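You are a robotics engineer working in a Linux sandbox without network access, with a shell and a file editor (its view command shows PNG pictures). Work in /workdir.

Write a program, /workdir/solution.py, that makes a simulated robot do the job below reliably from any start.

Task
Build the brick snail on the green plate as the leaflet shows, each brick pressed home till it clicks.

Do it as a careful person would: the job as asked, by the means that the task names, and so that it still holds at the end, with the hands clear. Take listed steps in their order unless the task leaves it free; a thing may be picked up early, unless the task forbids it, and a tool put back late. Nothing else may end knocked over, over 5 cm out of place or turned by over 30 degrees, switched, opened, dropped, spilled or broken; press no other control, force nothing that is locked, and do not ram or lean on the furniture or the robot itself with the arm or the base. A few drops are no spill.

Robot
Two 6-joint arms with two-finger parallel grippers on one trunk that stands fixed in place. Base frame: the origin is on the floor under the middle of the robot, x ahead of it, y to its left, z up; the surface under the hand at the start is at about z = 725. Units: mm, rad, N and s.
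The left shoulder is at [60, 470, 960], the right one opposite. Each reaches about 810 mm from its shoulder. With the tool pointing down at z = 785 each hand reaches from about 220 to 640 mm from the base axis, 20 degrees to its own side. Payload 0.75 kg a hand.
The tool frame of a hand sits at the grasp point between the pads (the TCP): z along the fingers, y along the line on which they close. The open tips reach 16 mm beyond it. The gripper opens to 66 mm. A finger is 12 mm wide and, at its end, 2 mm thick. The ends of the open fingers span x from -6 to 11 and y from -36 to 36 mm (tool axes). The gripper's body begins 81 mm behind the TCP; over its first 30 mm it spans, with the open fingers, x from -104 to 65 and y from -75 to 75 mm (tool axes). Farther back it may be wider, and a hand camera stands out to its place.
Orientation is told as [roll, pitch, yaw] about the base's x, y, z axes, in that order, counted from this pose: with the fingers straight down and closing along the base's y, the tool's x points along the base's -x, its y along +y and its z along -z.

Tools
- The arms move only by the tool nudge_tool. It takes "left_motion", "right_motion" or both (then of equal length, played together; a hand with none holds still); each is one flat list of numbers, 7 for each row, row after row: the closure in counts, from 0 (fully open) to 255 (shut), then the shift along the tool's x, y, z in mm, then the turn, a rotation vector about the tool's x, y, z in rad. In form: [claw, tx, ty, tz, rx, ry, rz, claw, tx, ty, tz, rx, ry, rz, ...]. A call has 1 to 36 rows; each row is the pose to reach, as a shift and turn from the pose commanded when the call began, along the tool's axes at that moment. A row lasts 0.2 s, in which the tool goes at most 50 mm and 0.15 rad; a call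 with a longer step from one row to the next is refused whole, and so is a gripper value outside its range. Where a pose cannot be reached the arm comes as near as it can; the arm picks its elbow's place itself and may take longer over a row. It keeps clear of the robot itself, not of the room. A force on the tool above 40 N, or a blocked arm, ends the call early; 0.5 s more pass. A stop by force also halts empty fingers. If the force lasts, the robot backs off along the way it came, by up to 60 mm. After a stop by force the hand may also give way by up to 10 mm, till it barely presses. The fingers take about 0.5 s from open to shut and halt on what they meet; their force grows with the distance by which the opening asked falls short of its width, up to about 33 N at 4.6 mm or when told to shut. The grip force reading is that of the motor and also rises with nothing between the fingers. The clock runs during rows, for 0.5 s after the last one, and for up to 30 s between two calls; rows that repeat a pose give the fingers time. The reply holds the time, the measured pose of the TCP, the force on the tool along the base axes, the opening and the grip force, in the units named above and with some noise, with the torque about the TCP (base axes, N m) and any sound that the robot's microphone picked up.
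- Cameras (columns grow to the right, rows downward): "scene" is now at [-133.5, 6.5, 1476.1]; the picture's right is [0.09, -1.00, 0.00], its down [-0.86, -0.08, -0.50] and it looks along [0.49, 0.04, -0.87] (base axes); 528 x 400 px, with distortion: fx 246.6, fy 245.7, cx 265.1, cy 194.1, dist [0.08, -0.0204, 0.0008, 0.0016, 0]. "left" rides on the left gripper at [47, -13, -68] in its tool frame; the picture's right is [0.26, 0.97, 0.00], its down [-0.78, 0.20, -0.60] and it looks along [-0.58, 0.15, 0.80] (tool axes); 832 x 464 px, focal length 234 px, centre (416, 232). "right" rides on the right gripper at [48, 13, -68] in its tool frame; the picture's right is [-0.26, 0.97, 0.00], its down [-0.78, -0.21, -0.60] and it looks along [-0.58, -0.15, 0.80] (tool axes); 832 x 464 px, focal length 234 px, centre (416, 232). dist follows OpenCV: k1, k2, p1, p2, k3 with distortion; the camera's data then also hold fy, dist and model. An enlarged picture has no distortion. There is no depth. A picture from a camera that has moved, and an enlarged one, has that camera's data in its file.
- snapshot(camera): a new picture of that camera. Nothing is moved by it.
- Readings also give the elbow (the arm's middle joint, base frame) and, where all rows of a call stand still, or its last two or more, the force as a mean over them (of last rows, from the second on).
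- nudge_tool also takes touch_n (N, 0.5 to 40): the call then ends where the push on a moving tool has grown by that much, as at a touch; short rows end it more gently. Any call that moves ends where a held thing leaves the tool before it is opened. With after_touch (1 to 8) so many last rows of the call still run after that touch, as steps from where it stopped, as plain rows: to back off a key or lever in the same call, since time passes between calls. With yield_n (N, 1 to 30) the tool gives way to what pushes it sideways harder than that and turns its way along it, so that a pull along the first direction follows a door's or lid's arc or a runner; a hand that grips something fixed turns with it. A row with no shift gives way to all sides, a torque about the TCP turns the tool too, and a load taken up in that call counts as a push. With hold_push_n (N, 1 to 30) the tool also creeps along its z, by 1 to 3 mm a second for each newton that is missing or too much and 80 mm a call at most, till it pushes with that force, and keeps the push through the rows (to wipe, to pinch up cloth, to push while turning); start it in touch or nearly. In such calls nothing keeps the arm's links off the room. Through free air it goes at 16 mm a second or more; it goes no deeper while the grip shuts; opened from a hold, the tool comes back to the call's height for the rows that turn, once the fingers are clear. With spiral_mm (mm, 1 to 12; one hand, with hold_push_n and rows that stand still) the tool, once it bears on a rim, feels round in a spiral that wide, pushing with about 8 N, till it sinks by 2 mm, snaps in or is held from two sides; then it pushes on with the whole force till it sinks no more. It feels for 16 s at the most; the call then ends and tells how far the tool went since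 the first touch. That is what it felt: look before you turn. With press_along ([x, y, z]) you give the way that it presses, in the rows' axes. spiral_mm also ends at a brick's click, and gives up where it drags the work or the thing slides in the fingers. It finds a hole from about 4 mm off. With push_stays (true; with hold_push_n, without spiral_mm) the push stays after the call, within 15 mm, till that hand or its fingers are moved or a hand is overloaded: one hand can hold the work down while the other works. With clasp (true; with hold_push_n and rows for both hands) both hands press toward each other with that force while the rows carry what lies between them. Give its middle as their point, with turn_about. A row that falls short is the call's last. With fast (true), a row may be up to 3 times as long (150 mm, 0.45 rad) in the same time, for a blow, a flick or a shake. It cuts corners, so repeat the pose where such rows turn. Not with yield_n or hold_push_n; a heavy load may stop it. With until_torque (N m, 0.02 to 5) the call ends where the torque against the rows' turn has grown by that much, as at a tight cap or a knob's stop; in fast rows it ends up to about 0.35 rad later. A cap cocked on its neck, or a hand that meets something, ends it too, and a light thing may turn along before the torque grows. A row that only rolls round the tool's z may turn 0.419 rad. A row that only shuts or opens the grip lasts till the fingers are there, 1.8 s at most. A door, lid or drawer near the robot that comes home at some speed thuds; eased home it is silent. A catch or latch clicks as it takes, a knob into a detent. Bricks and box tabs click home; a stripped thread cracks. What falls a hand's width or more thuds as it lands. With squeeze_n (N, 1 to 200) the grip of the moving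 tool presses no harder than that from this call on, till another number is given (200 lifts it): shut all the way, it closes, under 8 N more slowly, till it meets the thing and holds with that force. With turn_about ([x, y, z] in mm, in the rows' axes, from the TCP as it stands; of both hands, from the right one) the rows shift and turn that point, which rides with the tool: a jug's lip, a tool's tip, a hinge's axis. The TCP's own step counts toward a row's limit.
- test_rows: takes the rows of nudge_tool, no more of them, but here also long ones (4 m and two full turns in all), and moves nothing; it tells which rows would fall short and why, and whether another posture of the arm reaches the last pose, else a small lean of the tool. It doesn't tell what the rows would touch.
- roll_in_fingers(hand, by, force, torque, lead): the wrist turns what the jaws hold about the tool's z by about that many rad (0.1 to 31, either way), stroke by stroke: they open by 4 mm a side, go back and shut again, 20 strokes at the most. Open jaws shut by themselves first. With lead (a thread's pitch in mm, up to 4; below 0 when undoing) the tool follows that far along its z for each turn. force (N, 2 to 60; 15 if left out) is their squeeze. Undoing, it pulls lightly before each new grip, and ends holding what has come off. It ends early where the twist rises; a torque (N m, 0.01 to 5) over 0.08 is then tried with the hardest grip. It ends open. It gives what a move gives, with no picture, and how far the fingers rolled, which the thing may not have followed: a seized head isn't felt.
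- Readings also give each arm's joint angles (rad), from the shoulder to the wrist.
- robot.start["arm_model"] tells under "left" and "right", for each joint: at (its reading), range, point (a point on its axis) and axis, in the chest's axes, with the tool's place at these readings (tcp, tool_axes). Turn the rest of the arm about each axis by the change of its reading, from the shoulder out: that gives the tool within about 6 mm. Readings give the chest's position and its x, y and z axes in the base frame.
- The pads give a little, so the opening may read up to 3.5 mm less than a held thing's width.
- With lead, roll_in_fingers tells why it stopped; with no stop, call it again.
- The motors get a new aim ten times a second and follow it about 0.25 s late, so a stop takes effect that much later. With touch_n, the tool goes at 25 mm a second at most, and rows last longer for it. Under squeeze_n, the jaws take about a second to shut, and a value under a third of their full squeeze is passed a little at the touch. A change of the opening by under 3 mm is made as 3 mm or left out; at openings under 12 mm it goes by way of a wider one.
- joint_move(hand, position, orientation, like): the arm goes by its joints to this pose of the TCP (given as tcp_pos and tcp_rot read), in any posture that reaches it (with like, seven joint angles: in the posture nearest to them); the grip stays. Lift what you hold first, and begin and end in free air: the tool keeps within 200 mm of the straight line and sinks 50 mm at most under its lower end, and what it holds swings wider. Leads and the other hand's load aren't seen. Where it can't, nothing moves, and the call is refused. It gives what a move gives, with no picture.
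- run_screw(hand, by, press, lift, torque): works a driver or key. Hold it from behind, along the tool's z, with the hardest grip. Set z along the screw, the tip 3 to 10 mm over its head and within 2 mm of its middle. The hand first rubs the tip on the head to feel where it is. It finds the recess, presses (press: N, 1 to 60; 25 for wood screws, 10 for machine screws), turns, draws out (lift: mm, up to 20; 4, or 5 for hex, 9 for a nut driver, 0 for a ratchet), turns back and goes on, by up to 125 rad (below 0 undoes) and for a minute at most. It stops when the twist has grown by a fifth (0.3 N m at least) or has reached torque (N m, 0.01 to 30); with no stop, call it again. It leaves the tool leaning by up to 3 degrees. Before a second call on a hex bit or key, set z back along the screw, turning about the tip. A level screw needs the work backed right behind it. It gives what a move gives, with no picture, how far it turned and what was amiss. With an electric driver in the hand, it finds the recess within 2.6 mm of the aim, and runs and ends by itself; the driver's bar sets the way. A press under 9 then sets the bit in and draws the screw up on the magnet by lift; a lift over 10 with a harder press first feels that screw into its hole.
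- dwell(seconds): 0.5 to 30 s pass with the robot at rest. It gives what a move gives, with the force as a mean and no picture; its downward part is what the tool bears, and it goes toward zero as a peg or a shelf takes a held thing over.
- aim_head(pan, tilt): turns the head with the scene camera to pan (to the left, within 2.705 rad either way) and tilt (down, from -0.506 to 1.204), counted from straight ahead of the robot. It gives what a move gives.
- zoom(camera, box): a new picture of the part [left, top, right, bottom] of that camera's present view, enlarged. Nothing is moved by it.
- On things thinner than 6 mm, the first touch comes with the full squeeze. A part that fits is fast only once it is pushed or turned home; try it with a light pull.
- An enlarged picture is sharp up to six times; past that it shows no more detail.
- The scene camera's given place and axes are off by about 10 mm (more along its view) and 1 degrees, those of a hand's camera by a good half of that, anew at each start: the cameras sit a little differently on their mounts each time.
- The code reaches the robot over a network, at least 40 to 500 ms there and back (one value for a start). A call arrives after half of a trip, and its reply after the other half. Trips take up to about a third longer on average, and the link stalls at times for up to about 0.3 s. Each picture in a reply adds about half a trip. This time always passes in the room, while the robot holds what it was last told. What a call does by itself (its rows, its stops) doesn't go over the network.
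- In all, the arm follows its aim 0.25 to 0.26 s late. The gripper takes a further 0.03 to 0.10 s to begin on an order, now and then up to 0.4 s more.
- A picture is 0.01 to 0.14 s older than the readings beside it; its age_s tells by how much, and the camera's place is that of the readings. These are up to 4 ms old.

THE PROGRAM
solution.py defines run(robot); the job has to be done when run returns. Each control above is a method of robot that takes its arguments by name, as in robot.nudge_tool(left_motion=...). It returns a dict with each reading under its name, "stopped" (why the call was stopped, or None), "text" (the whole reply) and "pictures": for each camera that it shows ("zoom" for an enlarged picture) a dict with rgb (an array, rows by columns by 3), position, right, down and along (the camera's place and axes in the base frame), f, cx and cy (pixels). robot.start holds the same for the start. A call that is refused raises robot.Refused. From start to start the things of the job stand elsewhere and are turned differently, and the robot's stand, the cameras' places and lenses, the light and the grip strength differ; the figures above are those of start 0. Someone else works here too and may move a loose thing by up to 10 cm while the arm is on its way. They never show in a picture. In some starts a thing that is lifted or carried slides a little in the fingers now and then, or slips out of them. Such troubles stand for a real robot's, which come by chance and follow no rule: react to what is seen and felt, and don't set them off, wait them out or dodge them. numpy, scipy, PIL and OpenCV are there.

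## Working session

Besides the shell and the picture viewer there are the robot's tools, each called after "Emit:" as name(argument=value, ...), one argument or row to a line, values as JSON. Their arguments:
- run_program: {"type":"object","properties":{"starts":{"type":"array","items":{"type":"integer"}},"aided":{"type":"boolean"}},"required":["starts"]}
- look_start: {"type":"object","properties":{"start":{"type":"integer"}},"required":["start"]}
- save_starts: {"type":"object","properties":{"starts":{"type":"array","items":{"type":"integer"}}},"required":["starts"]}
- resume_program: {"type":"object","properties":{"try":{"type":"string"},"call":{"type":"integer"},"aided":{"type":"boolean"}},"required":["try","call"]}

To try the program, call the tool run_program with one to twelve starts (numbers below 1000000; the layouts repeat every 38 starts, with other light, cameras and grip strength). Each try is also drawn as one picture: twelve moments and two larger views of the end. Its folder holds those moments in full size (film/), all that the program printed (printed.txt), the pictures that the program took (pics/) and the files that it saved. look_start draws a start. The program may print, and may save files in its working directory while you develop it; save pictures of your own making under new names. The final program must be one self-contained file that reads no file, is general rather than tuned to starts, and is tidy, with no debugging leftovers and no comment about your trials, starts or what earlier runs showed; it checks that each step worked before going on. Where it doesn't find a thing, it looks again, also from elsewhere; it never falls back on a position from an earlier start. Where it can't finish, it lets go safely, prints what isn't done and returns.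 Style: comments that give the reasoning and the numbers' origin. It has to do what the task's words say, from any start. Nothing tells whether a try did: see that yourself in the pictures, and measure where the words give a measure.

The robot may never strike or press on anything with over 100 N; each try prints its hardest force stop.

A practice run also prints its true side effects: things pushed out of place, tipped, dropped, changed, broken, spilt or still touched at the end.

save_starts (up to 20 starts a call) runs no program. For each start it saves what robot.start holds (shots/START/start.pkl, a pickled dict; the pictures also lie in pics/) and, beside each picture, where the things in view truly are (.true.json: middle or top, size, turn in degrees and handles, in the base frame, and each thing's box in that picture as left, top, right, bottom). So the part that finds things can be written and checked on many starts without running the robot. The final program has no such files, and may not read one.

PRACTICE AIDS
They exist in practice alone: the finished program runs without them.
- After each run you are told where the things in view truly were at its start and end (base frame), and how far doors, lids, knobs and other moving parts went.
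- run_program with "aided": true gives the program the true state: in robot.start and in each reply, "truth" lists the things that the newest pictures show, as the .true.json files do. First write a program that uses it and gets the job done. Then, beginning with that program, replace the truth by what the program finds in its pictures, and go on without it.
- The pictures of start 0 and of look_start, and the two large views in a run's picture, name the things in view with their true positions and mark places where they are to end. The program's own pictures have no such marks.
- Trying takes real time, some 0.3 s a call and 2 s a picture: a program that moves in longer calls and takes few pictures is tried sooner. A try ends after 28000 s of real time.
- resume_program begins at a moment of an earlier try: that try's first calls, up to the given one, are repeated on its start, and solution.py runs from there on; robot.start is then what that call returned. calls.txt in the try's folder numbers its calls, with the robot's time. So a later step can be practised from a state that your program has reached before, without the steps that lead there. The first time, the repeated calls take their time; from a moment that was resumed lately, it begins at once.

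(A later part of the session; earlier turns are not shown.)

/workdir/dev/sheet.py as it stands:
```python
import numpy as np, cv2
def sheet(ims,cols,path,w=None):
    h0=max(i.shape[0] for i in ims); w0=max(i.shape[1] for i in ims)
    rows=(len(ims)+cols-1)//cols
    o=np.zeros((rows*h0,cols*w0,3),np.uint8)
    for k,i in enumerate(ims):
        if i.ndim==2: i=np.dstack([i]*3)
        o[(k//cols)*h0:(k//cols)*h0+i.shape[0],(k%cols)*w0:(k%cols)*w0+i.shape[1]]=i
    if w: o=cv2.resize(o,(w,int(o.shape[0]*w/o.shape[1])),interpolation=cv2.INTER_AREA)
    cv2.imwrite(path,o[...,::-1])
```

Emit:
run_program(
  starts=[1,7,18],
  aided=true,
)

```text
start 1: the program ran to its end; ended at 67 s after 30 calls; force stops 0; side effects: none; picture: runs/006_start1/film.png
truly, at the start (base frame, mm): green base plate middle [312.0, -26.0, 730.0], turned -24.0 degrees; yellow two-by-four brick middle [289.0, -239.0, 742.0], turned -90.0 degrees; yellow two-by-four brick middle [409.0, 371.0, 737.0], turned -45.0 degrees; red two-by-four brick middle [311.0, 379.0, 737.0], turned -23.0 degrees; orange two-by-two sloped brick middle [346.0, -292.0, 742.0], turned -93.0 degrees; orange two-by-two sloped brick middle [482.0, 285.0, 737.0], turned -42.0 degrees; red two-by-two building tile middle [352.0, -225.0, 733.0], turned -92.0 degrees; yellow two-by-two brick middle [301.0, 177.0, 742.0], turned 92.0 degrees; yellow two-by-two brick middle [284.0, -319.0, 742.0], turned 87.0 degrees; black round brick middle [283.0, 220.0, 742.0], turned -149.0 degrees; black round brick middle [250.0, 356.0, 737.0], turned -140.0 degrees; white brick tray middle [314.0, 209.0, 732.0], turned -92.0 degrees; grey brick tray middle [360.0, -265.0, 732.0], turned -93.0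 degrees; brick snail leaflet middle [716.0, -72.0, 858.0], turned -86.0 degrees
truly, at the end (base frame, mm): green base plate middle [303.0, -4.0, 730.0], turned -24.0 degrees; yellow two-by-four brick middle [278.0, -2.0, 747.0], turned 156.0 degrees; yellow two-by-four brick middle [409.0, 371.0, 737.0], turned -45.0 degrees; red two-by-four brick middle [311.0, 379.0, 737.0], turned -23.0 degrees; orange two-by-two sloped brick middle [346.0, -292.0, 742.0], turned -93.0 degrees; orange two-by-two sloped brick middle [482.0, 285.0, 737.0], turned -42.0 degrees; red two-by-two building tile middle [352.0, -225.0, 733.0], turned -92.0 degrees; yellow two-by-two brick middle [301.0, 177.0, 742.0], turned 92.0 degrees; yellow two-by-two brick middle [284.0, -319.0, 742.0], turned 87.0 degrees; black round brick middle [283.0, 220.0, 742.0], turned -149.0 degrees; black round brick middle [250.0, 356.0, 737.0], turned -140.0 degrees; white brick tray middle [314.0, 209.0, 732.0], turned -92.0 degrees; grey brick tray middle [360.0, -265.0, 732.0], turned -93.0 degrees; brick snail leaflet middle [716.0, -72.0, 858.0], turned -86.0 degrees
.9  1.7 -0.8] [-0.  -0.   0.1]
     settle 2 [-0.3  0.6 -2.6] [ 0.1 -0.1  0. ]
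     settle 3 [-0.6  0.2 -1.9] [ 0.1  0.  -0. ]
     settle 4 [-0.2 -2.6 -1.6] [-0.4  0.2  0.1]
  look 24 0.79 0.62 671 slip [ 0.1  0.1  0.1  0.1 -0.1  0. ] plate [ 0.3 -0.6 -0.1  0.1 -0.1  0.1] REL [-1.3 -1.2  7.7  0.2 -0.1  0. ]
  TEXT 25 ['the right tool went since the first touch: [-9.3, 4.5, -0.4]']
  after 60.6 F [-4.3 -9.5 11.4] [-0.09, -0.18, -0.06] w 30.4
42.4 clock: 60.6
left_tcp_pos: [297.7, 479.7, 999.4]
left_tcp_rot: [-0.018, 0.003, 0.0]
left_wrist_force: [4.8, 0.4, 0.0]
left_mean force: [5.01, 0.1, -0.21]
left_ft_torque: [0.04, -0.14, 0.05]
left_gripper_width: 65.9
left_finger_force: 0.0
left_joint angles: [-0.056, -0.375, 0.0, 2.154, 0.017, 1.368, -0.059]
left_elbow: [4.9, 467.2, 1260.9]
right_tcp_pos: [279.6, 7.7, 757.1]
right_tcp_rot: [0.082, -0.032, -0.419]
right_wrist_force: [-4.3, -9.5, 11.4]
right_mean force: [-0.04, -0.19, 9.49]
right_ft_torque: [-0.09, -0.18, -0.06]
right_gripper_width: 30.4
right_finger_force: 26.6
right_joint angles: [1.152, 0.817, 0.0, 1.339, -0.04, 0.904, 1.592]
right_elbow: [166.1, -233.0, 1122.0]
right joints allow a turn about the tool's z of: [1.396, -4.538]
the right tool went since the first touch: [-9.3, 4.5, -0.4]
chest position: [0.0, -0.0, 959.9]
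chest axes: [[1.0, 0.0, 0.0001], [0.0, 1.0, 0.0001], [-0.0001, -0.0001, 1.0]]
head pan, tilt: [0.0, 0.949]
['stopped', 'text', 'clock', 'the right tool went since the first touch', 'chest position', 'chest axes', 'head pan, tilt', 'truth', 'pictures']
  look 26 0.78 0.21 659 slip [ 0.   0.   0.3  0.3 -0.2  0.1] plate [ 0.1  0.7 -2.4  0.3 -0.1  0.6] REL [  8.8 -13.4   7.1  -2.4  -0.2  -1.3]
  after 63.8 F [ 0.2 -0.1  1.1] [-0.15, 0.0, 0.03] w 42.6
  look 28 0.79 0.23 836 slip [-0.1 -0.2 -0.3  1.9  0.1  0.2] plate [-0.1 -0.5 -3.3 -0.   0.9 -0.9] REL [  9.1 -13.5   9.5  -0.5   0.8  -0.3]
[{'name': 'green base plate', 'centre': [303.0, -4.0, 730.0], 'size': [160.0, 96.0, 11.0], 'yaw': -24.0, 'tilt': 0, 'foot_top_z': [725.0, 736.0]}, {'name': 'yellow two-by-four brick', 'centre': [278.0, -2.0, 747.0], 'size': [64.0, 32.0, 23.0], 'yaw': 156.0, 'tilt': 0, 'foot_top_z': [736.0, 759.0]}, {'name': 'yellow two-by-four brick', 'centre': [409.0, 371.0, 737.0], 'size': [64.0, 32.0, 23.0], 'yaw': -45.0, 'tilt': 0, 'foot_top_z': [725.0, 748.0]}, {'name': 'red two-by-four brick', 'centre': [311.0, 379.0, 737.0], 'size': [64.0, 32.0, 23.0], 'yaw': -23.0, 'tilt': 0, 'foot_top_z': [725.0, 748.0]}]
done

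start 7: the program ran to its end; ended at 51 s after 29 calls; force stops 0; side effects: none; picture: runs/006_start7/film.png
truly, at the start (base frame, mm): green base plate middle [344.0, -78.0, 730.0], turned -177.0 degrees; yellow two-by-four brick middle [279.0, -249.0, 742.0], turned -81.0 degrees; yellow two-by-four brick middle [455.0, 202.0, 742.0], turned 89.0 degrees; red two-by-four brick middle [400.0, 366.0, 737.0], turned 4.0 degrees; orange two-by-two sloped brick middle [344.0, -292.0, 742.0], turned -84.0 degrees; orange two-by-two sloped brick middle [540.0, 195.0, 737.0], turned 147.0 degrees; red two-by-two building tile middle [339.0, -225.0, 733.0], turned -83.0 degrees; yellow two-by-two brick middle [380.0, 172.0, 742.0], turned 91.0 degrees; yellow two-by-two brick middle [287.0, -329.0, 742.0], turned 96.0 degrees; black round brick middle [332.0, 281.0, 742.0], turned -42.0 degrees; black round brick middle [320.0, 347.0, 737.0], turned -162.0 degrees; white brick tray middle [393.0, 204.0, 732.0], turned -93.0 degrees; grey brick tray middle [353.0, -264.0, 732.0], turned -84.0 degrees; brick snail leaflet middle [724.0, -64.0, 858.0], turned -94.0 degrees
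truly, at the end (base frame, mm): green base plate middle [348.0, -86.0, 730.0], turned -177.0 degrees; yellow two-by-four brick middle [364.0, -85.0, 746.0], turned -177.0 degrees; yellow two-by-four brick middle [455.0, 202.0, 742.0], turned 89.0 degrees; red two-by-four brick middle [400.0, 366.0, 737.0], turned 4.0 degrees; orange two-by-two sloped brick middle [344.0, -292.0, 742.0], turned -84.0 degrees; orange two-by-two sloped brick middle [540.0, 195.0, 737.0], turned 147.0 degrees; red two-by-two building tile middle [339.0, -225.0, 733.0], turned -83.0 degrees; yellow two-by-two brick middle [380.0, 172.0, 742.0], turned 91.0 degrees; yellow two-by-two brick middle [287.0, -329.0, 742.0], turned 96.0 degrees; black round brick middle [332.0, 281.0, 742.0], turned -42.0 degrees; black round brick middle [320.0, 347.0, 737.0], turned -162.0 degrees; grey brick tray middle [353.0, -264.0, 732.0], turned -84.0 degrees; white brick tray middle [393.0, 204.0, 732.0], turned -93.0 degrees; brick snail leaflet middle [724.0, -64.0, 858.0], turned -94.0 degrees
 0.2 -0.2 -0.5]
     settle 1 [ 0.1 -0.6 -1. ] [ 0.1 -0.  -0. ]
     settle 2 [-0.1 -1.2 -1.6] [ 0.   0.1 -0. ]
     settle 3 [-0.4 -1.6 -1.6] [-0.1  0.2 -0. ]
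     settle 4 [-0.7 -0.  -0.2] [-0.1  0.1  0.1]
  look 23 0.83 0.81 503 slip [ 0.   0.   0.1  0.1 -0.   0.1] plate [-0.  -0.2 -0.1  0.1  0.1  0. ] REL [-0.8 -1.3  7.   0.2  0.1  0.2]
  TEXT 24 ['the right tool went since the first touch: [2.9, -9.8, -1.0]']
  after 45.9 F [6.7 5.3 7.8] [-0.09, 0.15, 0.0] w 30.8
35.8 clock: 45.9
left_tcp_pos: [300.9, 480.5, 1000.0]
left_tcp_rot: [-0.018, -0.007, 0.002]
left_wrist_force: [5.3, -0.2, 1.4]
left_mean force: [5.74, -0.23, 0.83]
left_ft_torque: [0.07, -0.18, 0.01]
left_gripper_width: 66.0
left_finger_force: 0.1
left_joint angles: [-0.058, -0.374, 0.0, 2.15, 0.019, 1.36, -0.061]
left_elbow: [6.1, 467.0, 1260.9]
right_tcp_pos: [369.8, -89.2, 755.1]
right_tcp_rot: [0.028, 0.049, 0.012]
right_wrist_force: [6.7, 5.3, 7.8]
right_mean force: [0.34, 0.71, 9.82]
right_ft_torque: [-0.09, 0.15, 0.0]
right_gripper_width: 30.8
right_finger_force: 33.1
right_joint angles: [0.866, 0.773, 0.0, 1.436, 0.07, 0.944, 0.812]
right_elbow: [223.0, -278.1, 1133.0]
right joints allow a turn about the tool's z of: [2.094, -3.84]
the right tool went since the first touch: [2.9, -9.8, -1.0]
chest position: [-0.1, 0.0, 960.0]
chest axes: [[1.0, 0.0, 0.0001], [0.0, 1.0, 0.0], [-0.0001, 0.0, 1.0]]
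head pan, tilt: [0.0, 0.951]
['stopped', 'text', 'clock', 'the right tool went since the first touch', 'chest position', 'chest axes', 'head pan, tilt', 'truth', 'pictures']
  look 25 0.84 0.26 487 slip [ 0.   0.   0.1  0.4 -1.1  0.1] plate [-1.8  0.2 -0.1 -0.3  0.1  0.2] REL [-2.5  7.   3.  -0.2 -0.2  0.2]
  after 47.8 F [7.2 6.2 9.3] [-0.35, 0.2, 0.05] w 41.5
  look 27 0.84 0.25 510 slip [-1.1 -0.4  0.9  0.2 -0.1 -0.1] plate [-1.4  0.1 -2.8  0.9 -0.4 -0.3] REL [-1.   7.   6.2 -0.9  0.1  0.4]
[{'name': 'green base plate', 'centre': [348.0, -86.0, 730.0], 'size': [160.0, 96.0, 11.0], 'yaw': -177.0, 'tilt': 0, 'foot_top_z': [725.0, 736.0]}, {'name': 'yellow two-by-four brick', 'centre': [364.0, -85.0, 746.0], 'size': [64.0, 32.0, 23.0], 'yaw': -177.0, 'tilt': 0, 'foot_top_z': [734.0, 758.0]}, {'name': 'yellow two-by-four brick', 'centre': [455.0, 202.0, 742.0], 'size': [64.0, 32.0, 23.0], 'yaw': 89.0, 'tilt': 0, 'foot_top_z': [730.0, 753.0]}, {'name': 'red two-by-four brick', 'centre': [400.0, 366.0, 737.0], 'size': [64.0, 32.0, 23.0], 'yaw': 4.0, 'tilt': 0, 'foot_top_z': [725.0, 748.0]}]
done

start 18: the program ran to its end; ended at 46 s after 32 calls; force stops 0; side effects: none; picture: runs/006_start18/film.png
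truly, at the start (base frame, mm): green base plate middle [376.0, -79.0, 730.0], turned -142.0 degrees; yellow two-by-four brick middle [325.0, -290.0, 742.0], turned -86.0 degrees; yellow two-by-four brick middle [393.0, 214.0, 742.0], turned -87.0 degrees; red two-by-four brick middle [454.0, 229.0, 742.0], turned 69.0 degrees; orange two-by-two sloped brick middle [386.0, -339.0, 742.0], turned -89.0 degrees; orange two-by-two sloped brick middle [448.0, 141.0, 742.0], turned -6.0 degrees; red two-by-two building tile middle [387.0, -272.0, 733.0], turned -88.0 degrees; yellow two-by-two brick middle [389.0, 132.0, 742.0], turned 94.0 degrees; yellow two-by-two brick middle [326.0, -371.0, 742.0], turned 91.0 degrees; black round brick middle [276.0, 256.0, 737.0], turned -30.0 degrees; black round brick middle [339.0, 344.0, 737.0], turned -154.0 degrees; grey brick tray middle [398.0, -312.0, 732.0], turned -89.0 degrees; white brick tray middle [400.0, 165.0, 732.0], turned -90.0 degrees; brick snail leaflet middle [712.0, -79.0, 858.0], turned -85.0 degrees
truly, at the end (base frame, mm): green base plate middle [379.0, -87.0, 730.0], turned -142.0 degrees; yellow two-by-four brick middle [413.0, -61.0, 747.0], turned -142.0 degrees; yellow two-by-four brick middle [393.0, 214.0, 742.0], turned -87.0 degrees; red two-by-four brick middle [454.0, 229.0, 742.0], turned 69.0 degrees; orange two-by-two sloped brick middle [386.0, -339.0, 742.0], turned -89.0 degrees; orange two-by-two sloped brick middle [448.0, 141.0, 742.0], turned -6.0 degrees; red two-by-two building tile middle [387.0, -272.0, 733.0], turned -88.0 degrees; yellow two-by-two brick middle [389.0, 132.0, 742.0], turned 94.0 degrees; yellow two-by-two brick middle [326.0, -371.0, 742.0], turned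 91.0 degrees; black round brick middle [276.0, 256.0, 737.0], turned -30.0 degrees; black round brick middle [339.0, 344.0, 737.0], turned -154.0 degrees; white brick tray middle [400.0, 165.0, 732.0], turned -90.0 degrees; grey brick tray middle [398.0, -312.0, 732.0], turned -89.0 degrees; brick snail leaflet middle [712.0, -79.0, 858.0], turned -85.0 degrees
ettle 1 [-0.2  0.4 -3.2] [-0.1  0.2 -0.3]
     settle 2 [ 0.8  1.3 -3.3] [ 0.1 -0.1 -0.1]
     settle 3 [-0.7 -0.6 -3.3] [-0.2  0.  -0.1]
     settle 4 [-2.6 -0.8 -1.6] [-0.3  0.4  0.3]
  look 26 0.86 0.77 294 slip [-0.  0.  0.  0.  0.  0.] plate [ 1.5 -1.  -0.1  0.2  0.1  0.2] REL [-3.5  0.8  8.3 -0.1  0.6 -0.2]
  TEXT 27 ['the right tool went since the first touch: [4.0, -9.1, -0.6]']
  after 43.0 F [ 8.3  9.  10.3] [-0.28, 0.22, 0.03] w 30.6
31.4 clock: 43.0
left_tcp_pos: [298.5, 479.7, 1002.6]
left_tcp_rot: [-0.021, -0.005, 0.002]
left_wrist_force: [5.1, 0.4, 0.8]
left_mean force: [4.59, -0.14, 0.19]
left_ft_torque: [0.01, -0.18, 0.03]
left_gripper_width: 66.0
left_finger_force: 0.0
left_joint angles: [-0.058, -0.38, 0.0, 2.147, 0.021, 1.374, -0.061]
left_elbow: [4.1, 467.1, 1261.0]
right_tcp_pos: [413.6, -54.2, 759.4]
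right_tcp_rot: [0.009, -0.096, 0.679]
right_wrist_force: [8.3, 9.0, 10.3]
right_mean force: [-0.52, 0.02, 8.73]
right_ft_torque: [-0.28, 0.22, 0.03]
right_gripper_width: 30.6
right_finger_force: 23.8
right_joint angles: [0.869, 0.866, 0.0, 1.232, -0.01, 0.948, 0.195]
right_elbow: [232.0, -266.1, 1109.0]
right joints allow a turn about the tool's z of: [2.793, -3.142]
the right tool went since the first touch: [4.0, -9.1, -0.6]
chest position: [0.1, 0.1, 960.2]
chest axes: [[1.0, 0.0, 0.0001], [0.0, 1.0, -0.0001], [-0.0001, 0.0001, 1.0]]
head pan, tilt: [0.0, 0.951]
['stopped', 'text', 'clock', 'the right tool went since the first touch', 'chest position', 'chest axes', 'head pan, tilt', 'truth', 'pictures']
  look 28 0.87 0.3 289 slip [ 0.9  0.1  0.6  0.5 -3.9  0.1] plate [-0.1  1.2 -1.9 -0.4  0.3  0.1] REL [-10.1   8.    6.2  -0.1  -0.1  -0.1]
  after 45.0 F [-1.7 -2.4  1. ] [0.13, -0.06, -0.04] w 42.7
  look 30 0.89 0.28 303 slip [ 0.1 -0.1  0.   0.4 -0.1 -0. ] plate [-0.3  0.1 -0.1 -0.2  0.5  0.2] REL [-9.7  8.1  6.2  0.6 -0.7 -0.3]
[{'name': 'green base plate', 'centre': [379.0, -87.0, 730.0], 'size': [160.0, 96.0, 11.0], 'yaw': -142.0, 'tilt': 0, 'foot_top_z': [725.0, 736.0]}, {'name': 'yellow two-by-four brick', 'centre': [413.0, -61.0, 747.0], 'size': [64.0, 32.0, 23.0], 'yaw': -142.0, 'tilt': 0, 'foot_top_z': [736.0, 759.0]}, {'name': 'yellow two-by-four brick', 'centre': [393.0, 214.0, 742.0], 'size': [64.0, 32.0, 23.0], 'yaw': -87.0, 'tilt': 0, 'foot_top_z': [730.0, 753.0]}, {'name': 'red two-by-four brick', 'centre': [454.0, 229.0, 742.0], 'size': [64.0, 32.0, 23.0], 'yaw': 69.0, 'tilt': 0, 'foot_top_z': [730.0, 753.0]}]
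done
```

```bash
cd /workdir; for d in runs/006*; do echo $d; grep -v '^left_\|^right_\|^chest\|^head' $d/printed.txt | cut -c1-400; done
```

```text
runs/006_start1
calib right 0.93 0.64 [ 2.2  1.6  5.9 -0.1 -0.1  0.1] [-0.01  -0.005  0.003  0.035  0.016 -0.024]
pick look 0.81 [-7.8 -4.4 -0.4  0.2  0.  -0. ]
     settle 1 [-0.7  0.6 -1.3] [ 0.  -0.2 -0.1]
     settle 2 [-0.2  0.8 -0.5] [0.3 0.  0.5]
grip 30.4 26.6 [-0.7 -0.1  0.5  0.1 -0.3 -0.7] [-0.9 -0.1 -1. ]
in hand 0.8 [ 1.1  0.1  0.5  0.4 -0.1 -0.3] 30.4
  look 17 0.77 0.7 509 slip [ 0.1 -0.2  0.3 -0.1 -0.1 -0.1] plate [-3.6  2.6  0.3  0.3  0.3 -0.1] REL [-5.7  3.2 29.1  0.3  0.6 -0.3]
     settle 1 [ 0.9  1.7 -0.8] [-0.  -0.   0.1]
     settle 2 [-0.3  0.6 -2.6] [ 0.1 -0.1  0. ]
     settle 3 [-0.6  0.2 -1.9] [ 0.1  0.  -0. ]
     settle 4 [-0.2 -2.6 -1.6] [-0.4  0.2  0.1]
  look 24 0.79 0.62 671 slip [ 0.1  0.1  0.1  0.1 -0.1  0. ] plate [ 0.3 -0.6 -0.1  0.1 -0.1  0.1] REL [-1.3 -1.2  7.7  0.2 -0.1  0. ]
  TEXT 25 ['the right tool went since the first touch: [-9.3, 4.5, -0.4]']
  after 60.6 F [-4.3 -9.5 11.4] [-0.09, -0.18, -0.06] w 30.4
42.4 clock: 60.6
right joints allow a turn about the tool's z of: [1.396, -4.538]
the right tool went since the first touch: [-9.3, 4.5, -0.4]
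['stopped', 'text', 'clock', 'the right tool went since the first touch', 'chest position', 'chest axes', 'head pan, tilt', 'truth', 'pictures']
  look 26 0.78 0.21 659 slip [ 0.   0.   0.3  0.3 -0.2  0.1] plate [ 0.1  0.7 -2.4  0.3 -0.1  0.6] REL [  8.8 -13.4   7.1  -2.4  -0.2  -1.3]
  after 63.8 F [ 0.2 -0.1  1.1] [-0.15, 0.0, 0.03] w 42.6
  look 28 0.79 0.23 836 slip [-0.1 -0.2 -0.3  1.9  0.1  0.2] plate [-0.1 -0.5 -3.3 -0.   0.9 -0.9] REL [  9.1 -13.5   9.5  -0.5   0.8  -0.3]
[{'name': 'green base plate', 'centre': [303.0, -4.0, 730.0], 'size': [160.0, 96.0, 11.0], 'yaw': -24.0, 'tilt': 0, 'foot_top_z': [725.0, 736.0]}, {'name': 'yellow two-by-four brick', 'centre': [278.0, -2.0, 747.0], 'size': [64.0, 32.0, 23.0], 'yaw': 156.0, 'tilt': 0, 'foot_top_z': [736.0, 759.0]}, {'name': 'yellow two-by-four brick', 'centre': [409.0, 371.0, 737.0], 'size': [64.0, 32.0, 23.0], 'y
done
runs/006_start18
calib right 0.96 0.77 [ 0.4 10.   5.6 -0.1 -0.   0.3] [-0.005 -0.002  0.004  0.013  0.016  0.   ]
pick look 0.79 [-4.7 -3.  -0.6  0.2 -0.1 -0.2]
     settle 1 [-1.6 -0.5 -2.6] [-0.   0.3  0.2]
     settle 2 [-1.6 -0.6 -2.6] [-0.2  0.3  0.3]
     settle 3 [-1.3 -0.9 -2.4] [-0.3  0.2 -0.2]
     settle 4 [-0.7 -0.7  0.5] [-0.   0.2  0.5]
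grip 30.6 24.2 [ 0.4 -0.  -1.7  0.  -0.1  0.1] [ 0.8 -0.3  0. ]
in hand 0.77 [-0.1  0.1 -1.   0.1 -0.1 -0.3] 30.6
  look 19 0.87 0.75 330 slip [ 0.   0.   0.   0.1 -0.1  0.1] plate [-1.4 -3.3 -0.2  0.1  0.1 -0.1] REL [ 4.4  4.9 26.7  0.5 -0.4  0.6]
     settle 1 [-0.2  0.4 -3.2] [-0.1  0.2 -0.3]
     settle 2 [ 0.8  1.3 -3.3] [ 0.1 -0.1 -0.1]
     settle 3 [-0.7 -0.6 -3.3] [-0.2  0.  -0.1]
     settle 4 [-2.6 -0.8 -1.6] [-0.3  0.4  0.3]
  look 26 0.86 0.77 294 slip [-0.  0.  0.  0.  0.  0.] plate [ 1.5 -1.  -0.1  0.2  0.1  0.2] REL [-3.5  0.8  8.3 -0.1  0.6 -0.2]
  TEXT 27 ['the right tool went since the first touch: [4.0, -9.1, -0.6]']
  after 43.0 F [ 8.3  9.  10.3] [-0.28, 0.22, 0.03] w 30.6
31.4 clock: 43.0
right joints allow a turn about the tool's z of: [2.793, -3.142]
the right tool went since the first touch: [4.0, -9.1, -0.6]
['stopped', 'text', 'clock', 'the right tool went since the first touch', 'chest position', 'chest axes', 'head pan, tilt', 'truth', 'pictures']
  look 28 0.87 0.3 289 slip [ 0.9  0.1  0.6  0.5 -3.9  0.1] plate [-0.1  1.2 -1.9 -0.4  0.3  0.1] REL [-10.1   8.    6.2  -0.1  -0.1  -0.1]
  after 45.0 F [-1.7 -2.4  1. ] [0.13, -0.06, -0.04] w 42.7
  look 30 0.89 0.28 303 slip [ 0.1 -0.1  0.   0.4 -0.1 -0. ] plate [-0.3  0.1 -0.1 -0.2  0.5  0.2] REL [-9.7  8.1  6.2  0.6 -0.7 -0.3]
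[{'name': 'green base plate', 'centre': [379.0, -87.0, 730.0], 'size': [160.0, 96.0, 11.0], 'yaw': -142.0, 'tilt': 0, 'foot_top_z': [725.0, 736.0]}, {'name': 'yellow two-by-four brick', 'centre': [413.0, -61.0, 747.0], 'size': [64.0, 32.0, 23.0], 'yaw': -142.0, 'tilt': 0, 'foot_top_z': [736.0, 759.0]}, {'name': 'yellow two-by-four brick', 'centre': [393.0, 214.0, 742.0], 'size': [64.0, 32.0, 23.0]
done
runs/006_start7
calib right 0.99 0.8 [ 3.6 -4.  -1.9 -0.  -0.  -0. ] [ 0.014 -0.004  0.002 -0.071 -0.032  0.011]
pick look 0.81 [-1.9  6.7 -1.8  0.   0.1  0.7]
     settle 1 [ 1.1 -0.7 -0.4] [ 0.1 -0.1 -0. ]
grip 30.8 33.6 [ 1.  -0.7  0.8  0.1  0.  -0.1] [-2.9 -3.3  3.3]
in hand 0.84 [-1.6 -0.8  0.9  0.   0.2  0.1] 30.8
  look 16 0.83 0.79 555 slip [ 0.1 -0.1  0.1 -0.2 -0.3 -0.2] plate [ 1.7  2.9  0.1 -0.2 -0.3  0. ] REL [-0.9 -2.8 28.5  0.2 -0.2 -0.5]
     settle 1 [ 0.1 -0.6 -1. ] [ 0.1 -0.  -0. ]
     settle 2 [-0.1 -1.2 -1.6] [ 0.   0.1 -0. ]
     settle 3 [-0.4 -1.6 -1.6] [-0.1  0.2 -0. ]
     settle 4 [-0.7 -0.  -0.2] [-0.1  0.1  0.1]
  look 23 0.83 0.81 503 slip [ 0.   0.   0.1  0.1 -0.   0.1] plate [-0.  -0.2 -0.1  0.1  0.1  0. ] REL [-0.8 -1.3  7.   0.2  0.1  0.2]
  TEXT 24 ['the right tool went since the first touch: [2.9, -9.8, -1.0]']
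  after 45.9 F [6.7 5.3 7.8] [-0.09, 0.15, 0.0] w 30.8
35.8 clock: 45.9
right joints allow a turn about the tool's z of: [2.094, -3.84]
the right tool went since the first touch: [2.9, -9.8, -1.0]
['stopped', 'text', 'clock', 'the right tool went since the first touch', 'chest position', 'chest axes', 'head pan, tilt', 'truth', 'pictures']
  look 25 0.84 0.26 487 slip [ 0.   0.   0.1  0.4 -1.1  0.1] plate [-1.8  0.2 -0.1 -0.3  0.1  0.2] REL [-2.5  7.   3.  -0.2 -0.2  0.2]
  after 47.8 F [7.2 6.2 9.3] [-0.35, 0.2, 0.05] w 41.5
  look 27 0.84 0.25 510 slip [-1.1 -0.4  0.9  0.2 -0.1 -0.1] plate [-1.4  0.1 -2.8  0.9 -0.4 -0.3] REL [-1.   7.   6.2 -0.9  0.1  0.4]
[{'name': 'green base plate', 'centre': [348.0, -86.0, 730.0], 'size': [160.0, 96.0, 11.0], 'yaw': -177.0, 'tilt': 0, 'foot_top_z': [725.0, 736.0]}, {'name': 'yellow two-by-four brick', 'centre': [364.0, -85.0, 746.0], 'size': [64.0, 32.0, 23.0], 'yaw': -177.0, 'tilt': 0, 'foot_top_z': [734.0, 758.0]}, {'name': 'yellow two-by-four brick', 'centre': [455.0, 202.0, 742.0], 'size': [64.0, 32.0, 23.0]
done
```

```bash
cd /workdir; ls runs/006_start7 runs/006_start18 runs/006_start1; python3 - <<'E'
import sys; sys.path.insert(0,'dev')
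from sheet import *
r=lambda p:cv2.imread(p)[...,::-1]
sheet([r('runs/006_start7/place23.png'),r('runs/006_start7/pics/025_right.png'),r('runs/006_start18/place26.png'),r('runs/006_start18/pics/028_right.png')],2,'pics/a.png')
E
```

```text
runs/006_start1:
calls.txt
film
film.png
hand15.png
log.pkl
pics
place17.png
place24.png
place26.png
place28.png
printed.txt
solution.py

runs/006_start18:
calls.txt
film
film.png
hand17.png
log.pkl
pics
place19.png
place26.png
place28.png
place30.png
printed.txt
solution.py

runs/006_start7:
calls.txt
film
film.png
hand14.png
log.pkl
pics
place16.png
place23.png
place25.png
place27.png
printed.txt
solution.py[ WARN:0@0.021] global loadsave.cpp:275 findDecoder imread_('runs/006_start7/pics/025_right.png'): can't open/read file: check file path/integrity
Traceback (most recent call last):
  File "<stdin>", line 4, in <module>
  File "<stdin>", line 3, in <lambda>
TypeError: 'NoneType' object is not subscriptable
```

View /workdir/pics/a.png

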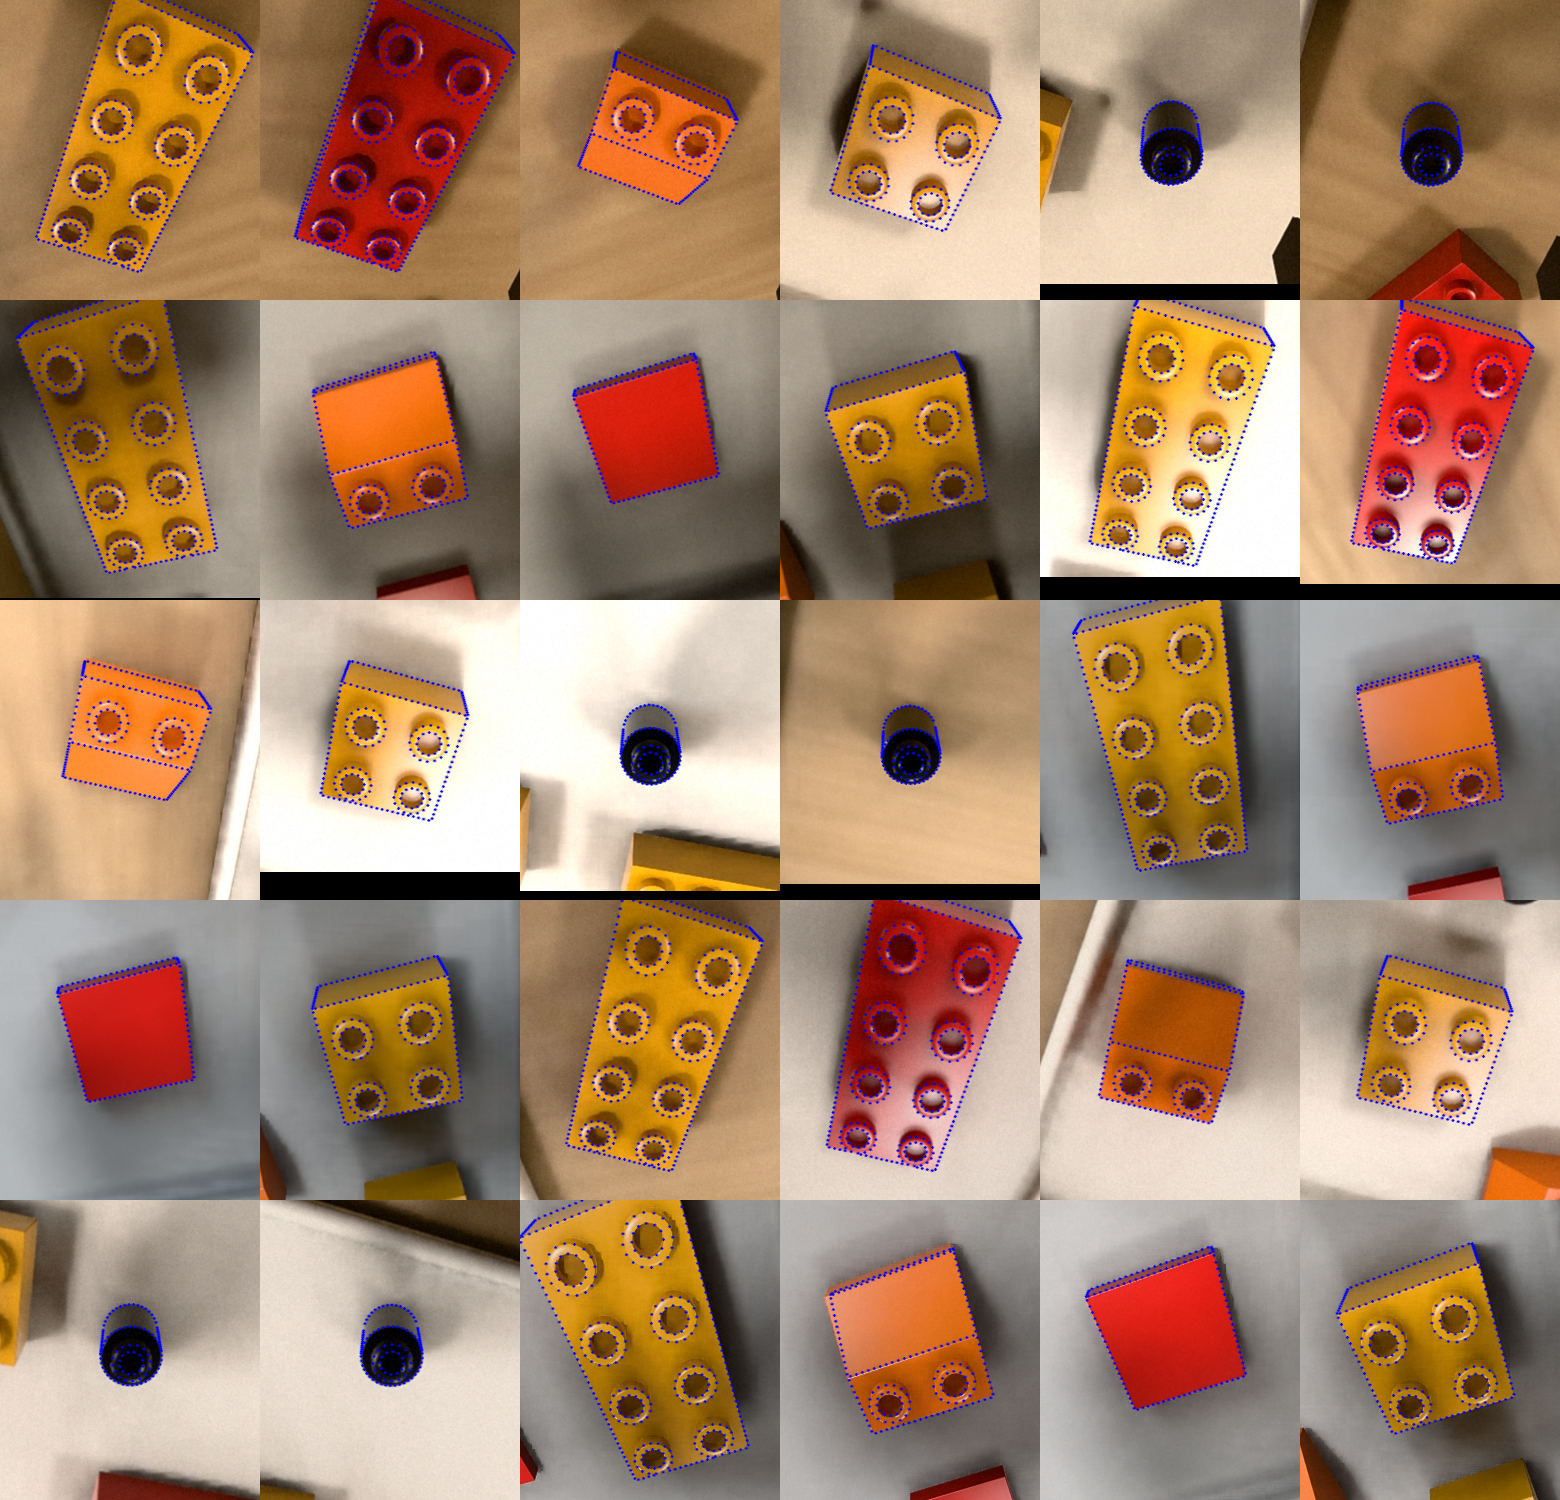

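```bash
cd /workdir; ls; ls dev runs; cat dev/base.py; cat dev/core.py
```

```text
dev
pics
runs
shots
solution.py
start0
dev:
__pycache__
base.py
core.py
exp1.py
keep.pkl
sheet.py
t1.py
t2.py
t3.py
t4.py
t5.py
t6.py
t7.py
vis.py

runs:
002_start0
003_start0
004_start1
004_start13
004_start5
005_start1
005_start11
005_start3
006_start1
006_start18
006_start7
import numpy as np, pickle, time, json, os
from scipy.spatial.transform import Rotation as Rot
R0=np.diag([-1.,1,-1])
def T_(R=np.eye(3),p=(0,0,0)):
    T=np.eye(4); T[:3,:3]=R; T[:3,3]=p; return T
def inv(T):
    return T_(T[:3,:3].T,-T[:3,:3].T@T[:3,3])
def rv(w): return Rot.from_rotvec(w).as_matrix()
def rvec(R): return Rot.from_matrix(R).as_rotvec()
def Rz(a): return rv([0,0,a])
def down(p,yaw,pitch=0): return T_(Rz(yaw)@R0@rv([0,pitch,0]),p)
def pose(r,h):
    return T_(Rot.from_euler('xyz',r[h+'_tcp_rot']).as_matrix()@R0, r[h+'_tcp_pos'])
J=[0,1,3,4,5,6]
class Kin:
    def __init__(s,start,h):
        m=start['arm_model'][h]
        C=T_(np.array(start['chest axes']).T,start['chest position'])
        s.at=np.array(m['at'])[J]; s.rng=np.array(m['range'])[J]
        s.pt=np.array(m['point'])[J]@C[:3,:3].T+C[:3,3]; s.ax=np.array(m['axis'])[J]@C[:3,:3].T
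        s.ax/=np.linalg.norm(s.ax,axis=1)[:,None]
        U,_,V=np.linalg.svd(np.array(m['tool_axes']).T)
        s.M=C@T_(U@V,m['tcp'])
    def fk(s,q,jac=False):
        T=np.eye(4); A=[];P=[]
        for a,p,d in zip(s.ax,s.pt,q-s.at):
            A.append(T[:3,:3]@a);P.append(T[:3,:3]@p+T[:3,3])
            R=rv(a*d); T=T@T_(R,p-R@p)
        T=T@s.M
        if not jac: return T
        A=np.array(A);P=np.array(P)
        return T,np.vstack([np.cross(A,T[:3,3]-P).T,A.T])
    def ik(s,T,q):
        q=q.copy()
        for i in range(40):
            F,Jc=s.fk(q,True)
            e=np.r_[T[:3,3]-F[:3,3],200*rvec(T[:3,:3]@F[:3,:3].T)]
            if np.linalg.norm(e)<0.01: break
            Jc[3:]*=200
            d=np.linalg.solve(Jc.T@Jc+1*np.eye(6),Jc.T@e); d*=min(1,0.4/np.abs(d).max()); q+=d
        return q
class Bot:
    def __init__(s,robot):
        s.robot=robot; s.r=robot.start; s.claw={'left':0,'right':0}; s.log=[]
        s.kin={h:Kin(robot.start,h) for h in s.claw}
        s.cmd={h:pose(s.r,h) for h in s.claw}
        s.truth={}
        s.note(s.r)
    def note(s,r):
        if 'truth' in r: s.truth=r['truth']
    def pose(s,h): return pose(s.r,h)
    def q(s,h): return np.array(s.r[h+'_joint angles'])[J]
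    def rows(s,h,Ts,step=35,ang=0.13):
        C=s.cmd[h]; out=[]; prev=C
        for T in Ts:
            d=T[:3,3]-prev[:3,3]; w=rvec(prev[:3,:3].T@T[:3,:3])
            n=int(max(1,np.ceil(np.linalg.norm(d)/step),np.ceil(np.linalg.norm(w)/ang)))
            for i in range(1,n+1):
                X=inv(C)@T_(prev[:3,:3]@rv(w*i/n),prev[:3,3]+d*i/n)
                out.append([s.claw[h],*X[:3,3],*rvec(X[:3,:3])])
            prev=T
        return out
    def move(s,paths,step=35,ang=0.13,**kw):
        R={h:s.rows(h,Ts,step,ang) for h,Ts in paths.items()}
        n=max(len(v) for v in R.values())
        a={h+'_motion':[float(x) for row in (v+[v[-1]]*(n-len(v))) for x in row] for h,v in R.items()}
        s.r=s.robot.nudge_tool(**a,**kw); s.note(s.r)
        for h,Ts in paths.items(): s.cmd[h]=Ts[-1].copy()
        s.log.append(dict(kind='move',kw=kw,cmd={h:c.copy() for h,c in s.cmd.items()},r={k:v for k,v in s.r.items() if k!='pictures'}))
        if s.r['stopped']: print('STOP',s.r['stopped'])
        return s.r
    def pic(s,cam,box=None,tag=''):
        r=s.robot.snapshot(camera=cam) if box is None else s.robot.zoom(camera=cam,box=[float(b) for b in box])
        s.note(r)
        p=list(r['pictures'].values())[0]
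        s.log.append(dict(kind='pic',cam=cam,box=box,tag=tag,pic=p,truth=r.get('truth'),r={k:v for k,v in s.r.items() if k not in('pictures','truth')},keys=list(r)))
        return p
    def save(s): pickle.dump(s.log,open('log.pkl','wb'))
import numpy as np, cv2, pickle, time
from scipy.optimize import least_squares
from base import *
from vis import *
np.set_printoptions(suppress=True,linewidth=200,precision=3)
TABLE=725.0
BAND = np.array([2.5, 16, 4, 3, 4, 2]) * 1e-3
def wrap(a): return (a+np.pi)%(2*np.pi)-np.pi
def split(R):
    z=-R[:,2]; ax=np.array([-z[1],z[0],0.0]); n=np.linalg.norm(ax)
    lean=ax/n*np.arctan2(n,z[2]) if n>1e-9 else ax
    Y=rv(-lean)@R@R0
    return lean,np.arctan2(Y[1,0],Y[0,0])
def up(T,h): return T_(p=(0,0,h))@T
def fmt(T): return np.round(untwist(T)*[1,1,1,57.3,57.3,57.3],1)

class Arm:
    def __init__(s,rig,name):
        s.rig,s.name=rig,name; st=rig.robot.start
        s.kin=Kin(st,name); s.shoulder=s.kin.pt[1]
        s.offset=np.zeros(6); s.lag=np.zeros(6); s.claw=0; s.sights=[]
        s.q=s.kin.at.copy(); s.update(st)
        s.stated=inv(s.read)@View(st['pictures'][name]).T; s.mount=s.stated
    def update(s,r):
        s.read=pose(r,s.name); s.q=s.kin.ik(s.read,np.array(r[s.name+'_joint angles'])[J])
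        s.width=r[s.name+'_gripper_width']; s.force=np.array(r[s.name+'_wrist_force'])
    @property
    def pose(s): return s.kin.fk(s.q+s.offset)
    def azimuth(s,T): return np.arctan2(*(T[:2,3]-s.shoulder[:2])[::-1])
    def line(s,A,B,step,turn):
        (la,ya),(lb,yb)=split(A[:3,:3]),split(B[:3,:3])
        ya=s.azimuth(A)+wrap(ya-s.azimuth(A)); yb=s.azimuth(B)+wrap(yb-s.azimuth(B))
        d=B[:3,3]-A[:3,3]
        n=int(max(1,np.ceil(np.linalg.norm(d)/step),np.ceil((abs(yb-ya)+np.linalg.norm(lb-la))/turn)))
        return [T_(rv(la+(lb-la)*t)@Rz(ya+(yb-ya)*t)@R0,A[:3,3]+d*t) for t in np.arange(1,n+1)/n]
    def send(s,rows,**kw):
        r=s.rig.call('nudge_tool',**{s.name+'_motion':[float(v) for row in rows for v in row]},**kw)
        return r
    def go(s,*goals,step=35,turn=0.12,hold=1,**kw):
        path=[]; A=s.pose
        for G in goals: path+=s.line(A,G,step,turn); A=G
        while path:
            part,path=path[:30],path[30:]
            q,cmd=s.q.copy(),s.q-s.lag; C=inv(s.kin.fk(cmd)); rows=[]; last=np.eye(4)
            for T in part:
                qn=s.kin.ik(T,q+s.offset)-s.offset
                moves=np.abs(qn-q)>0.0012
                cmd=np.where(moves,qn+BAND*np.sign(qn-q),cmd); q=np.where(moves,qn,q)
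                X=C@s.kin.fk(cmd); d=untwist(inv(last)@X)
                n=int(np.ceil(max(np.linalg.norm(d[:3])/48,np.linalg.norm(d[3:])/0.145,1e-6)))
                rows+=[[s.claw,*untwist(last@twist(d*i/n))] for i in range(1,n+1)]; last=X
            q0,lag0=s.q.copy(),s.lag.copy()
            r=s.send(rows+rows[-1:]*(hold if not path else 0),**kw)
            s.lag=np.clip(s.q-cmd,-BAND,BAND)
            s.rig.log.append(dict(kind='go',arm=s.name,q0=q0,lag0=lag0,cmd=cmd,want=q,q=s.q.copy(),n=len(rows)))
            if r['stopped']: return r
        return r
    def settle(s,G,tol=0.6,ztol=1.5,rtol=0.012,tries=5,point=(0,0,16),**kw):
        for i in range(tries):
            P=s.pose; e=apply(P,np.array(point))-apply(G,np.array(point)); w=rvec(P[:3,:3]@G[:3,:3].T)
            if i: print('     settle',i,np.round(e,1),np.round(np.degrees(w),1))
            if np.hypot(*e[:2])<tol and abs(e[2])<ztol and np.abs(w).max()<rtol: return True
            s.go(G,**kw)
        return False
    def grip(s,width,n=1,**kw):
        s.claw=int(np.clip(round(255*(1-width/65.8)),0,255))
        return s.send([[s.claw,0,0,0,0,0,0]]*n,**kw)
    def look(s,centre=None,radius=None,tag=''):
        box=None
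        if centre is not None:
            c=apply(inv(s.pose@s.mount),np.array(centre,float)); u=c[:2]/c[2]*233.9+[416,232]
            h=min(232,radius*233.9/c[2]); w=h*832/464
            u=np.clip(u,[w,h],[832-w,464-h]); box=[float(v) for v in (u[0]-w,u[1]-h,u[0]+w,u[1]+h)]
        v=s.rig.picture(s.name,box,tag)
        s.q=s.kin.ik(v.T@inv(s.stated),s.q)
        block_fingers(v,s.mount,s.width); v.T=s.pose@s.mount
        return v
    def learn(s,X,B,sigma):
        s.sights.append((s.q.copy(),s.mount@X,B,np.array(sigma)))
        def res(x):
            return np.concatenate([untwist(inv(B)@s.kin.fk(q+x)@Y)/sg for q,Y,B,sg in s.sights]+[x/[.015,.015,.025,.04,.04,.06]])
        s.offset=least_squares(res,s.offset,x_scale=0.02).x

class Rig:
    def __init__(s,robot):
        s.robot=robot; s.log=[]; s.arms={}; s.n=0; s.truth=robot.start.get('truth')
        s.arms={h:Arm(s,h) for h in ('left','right')}
    def call(s,name,**kw):
        r=getattr(s.robot,name)(**kw); s.n+=1
        if 'left_tcp_pos' in r:
            for a in s.arms.values(): a.update(r)
            s.r=r
        if r.get('truth'): s.truth=r['truth']
        if r['stopped']: print('  STOP',r['stopped'])
        extra=[l for l in r['text'].split('\n') if not l.startswith(('left_','right_','chest','head pan','clock','left joints','right joints')) and 'times; it has' not in l]
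        if extra and name!='test_rows' and name!='snapshot': print('  TEXT',s.n,extra)
        return r
    def picture(s,cam,box,tag=''):
        r=s.call('snapshot',camera=cam) if box is None else s.call('zoom',camera=cam,box=box)
        return View(list(r['pictures'].values())[0])
    def save(s): pickle.dump(s.log,open('log.pkl','wb'))
def save_img(name,img): cv2.imwrite(name,img[...,::-1])
```

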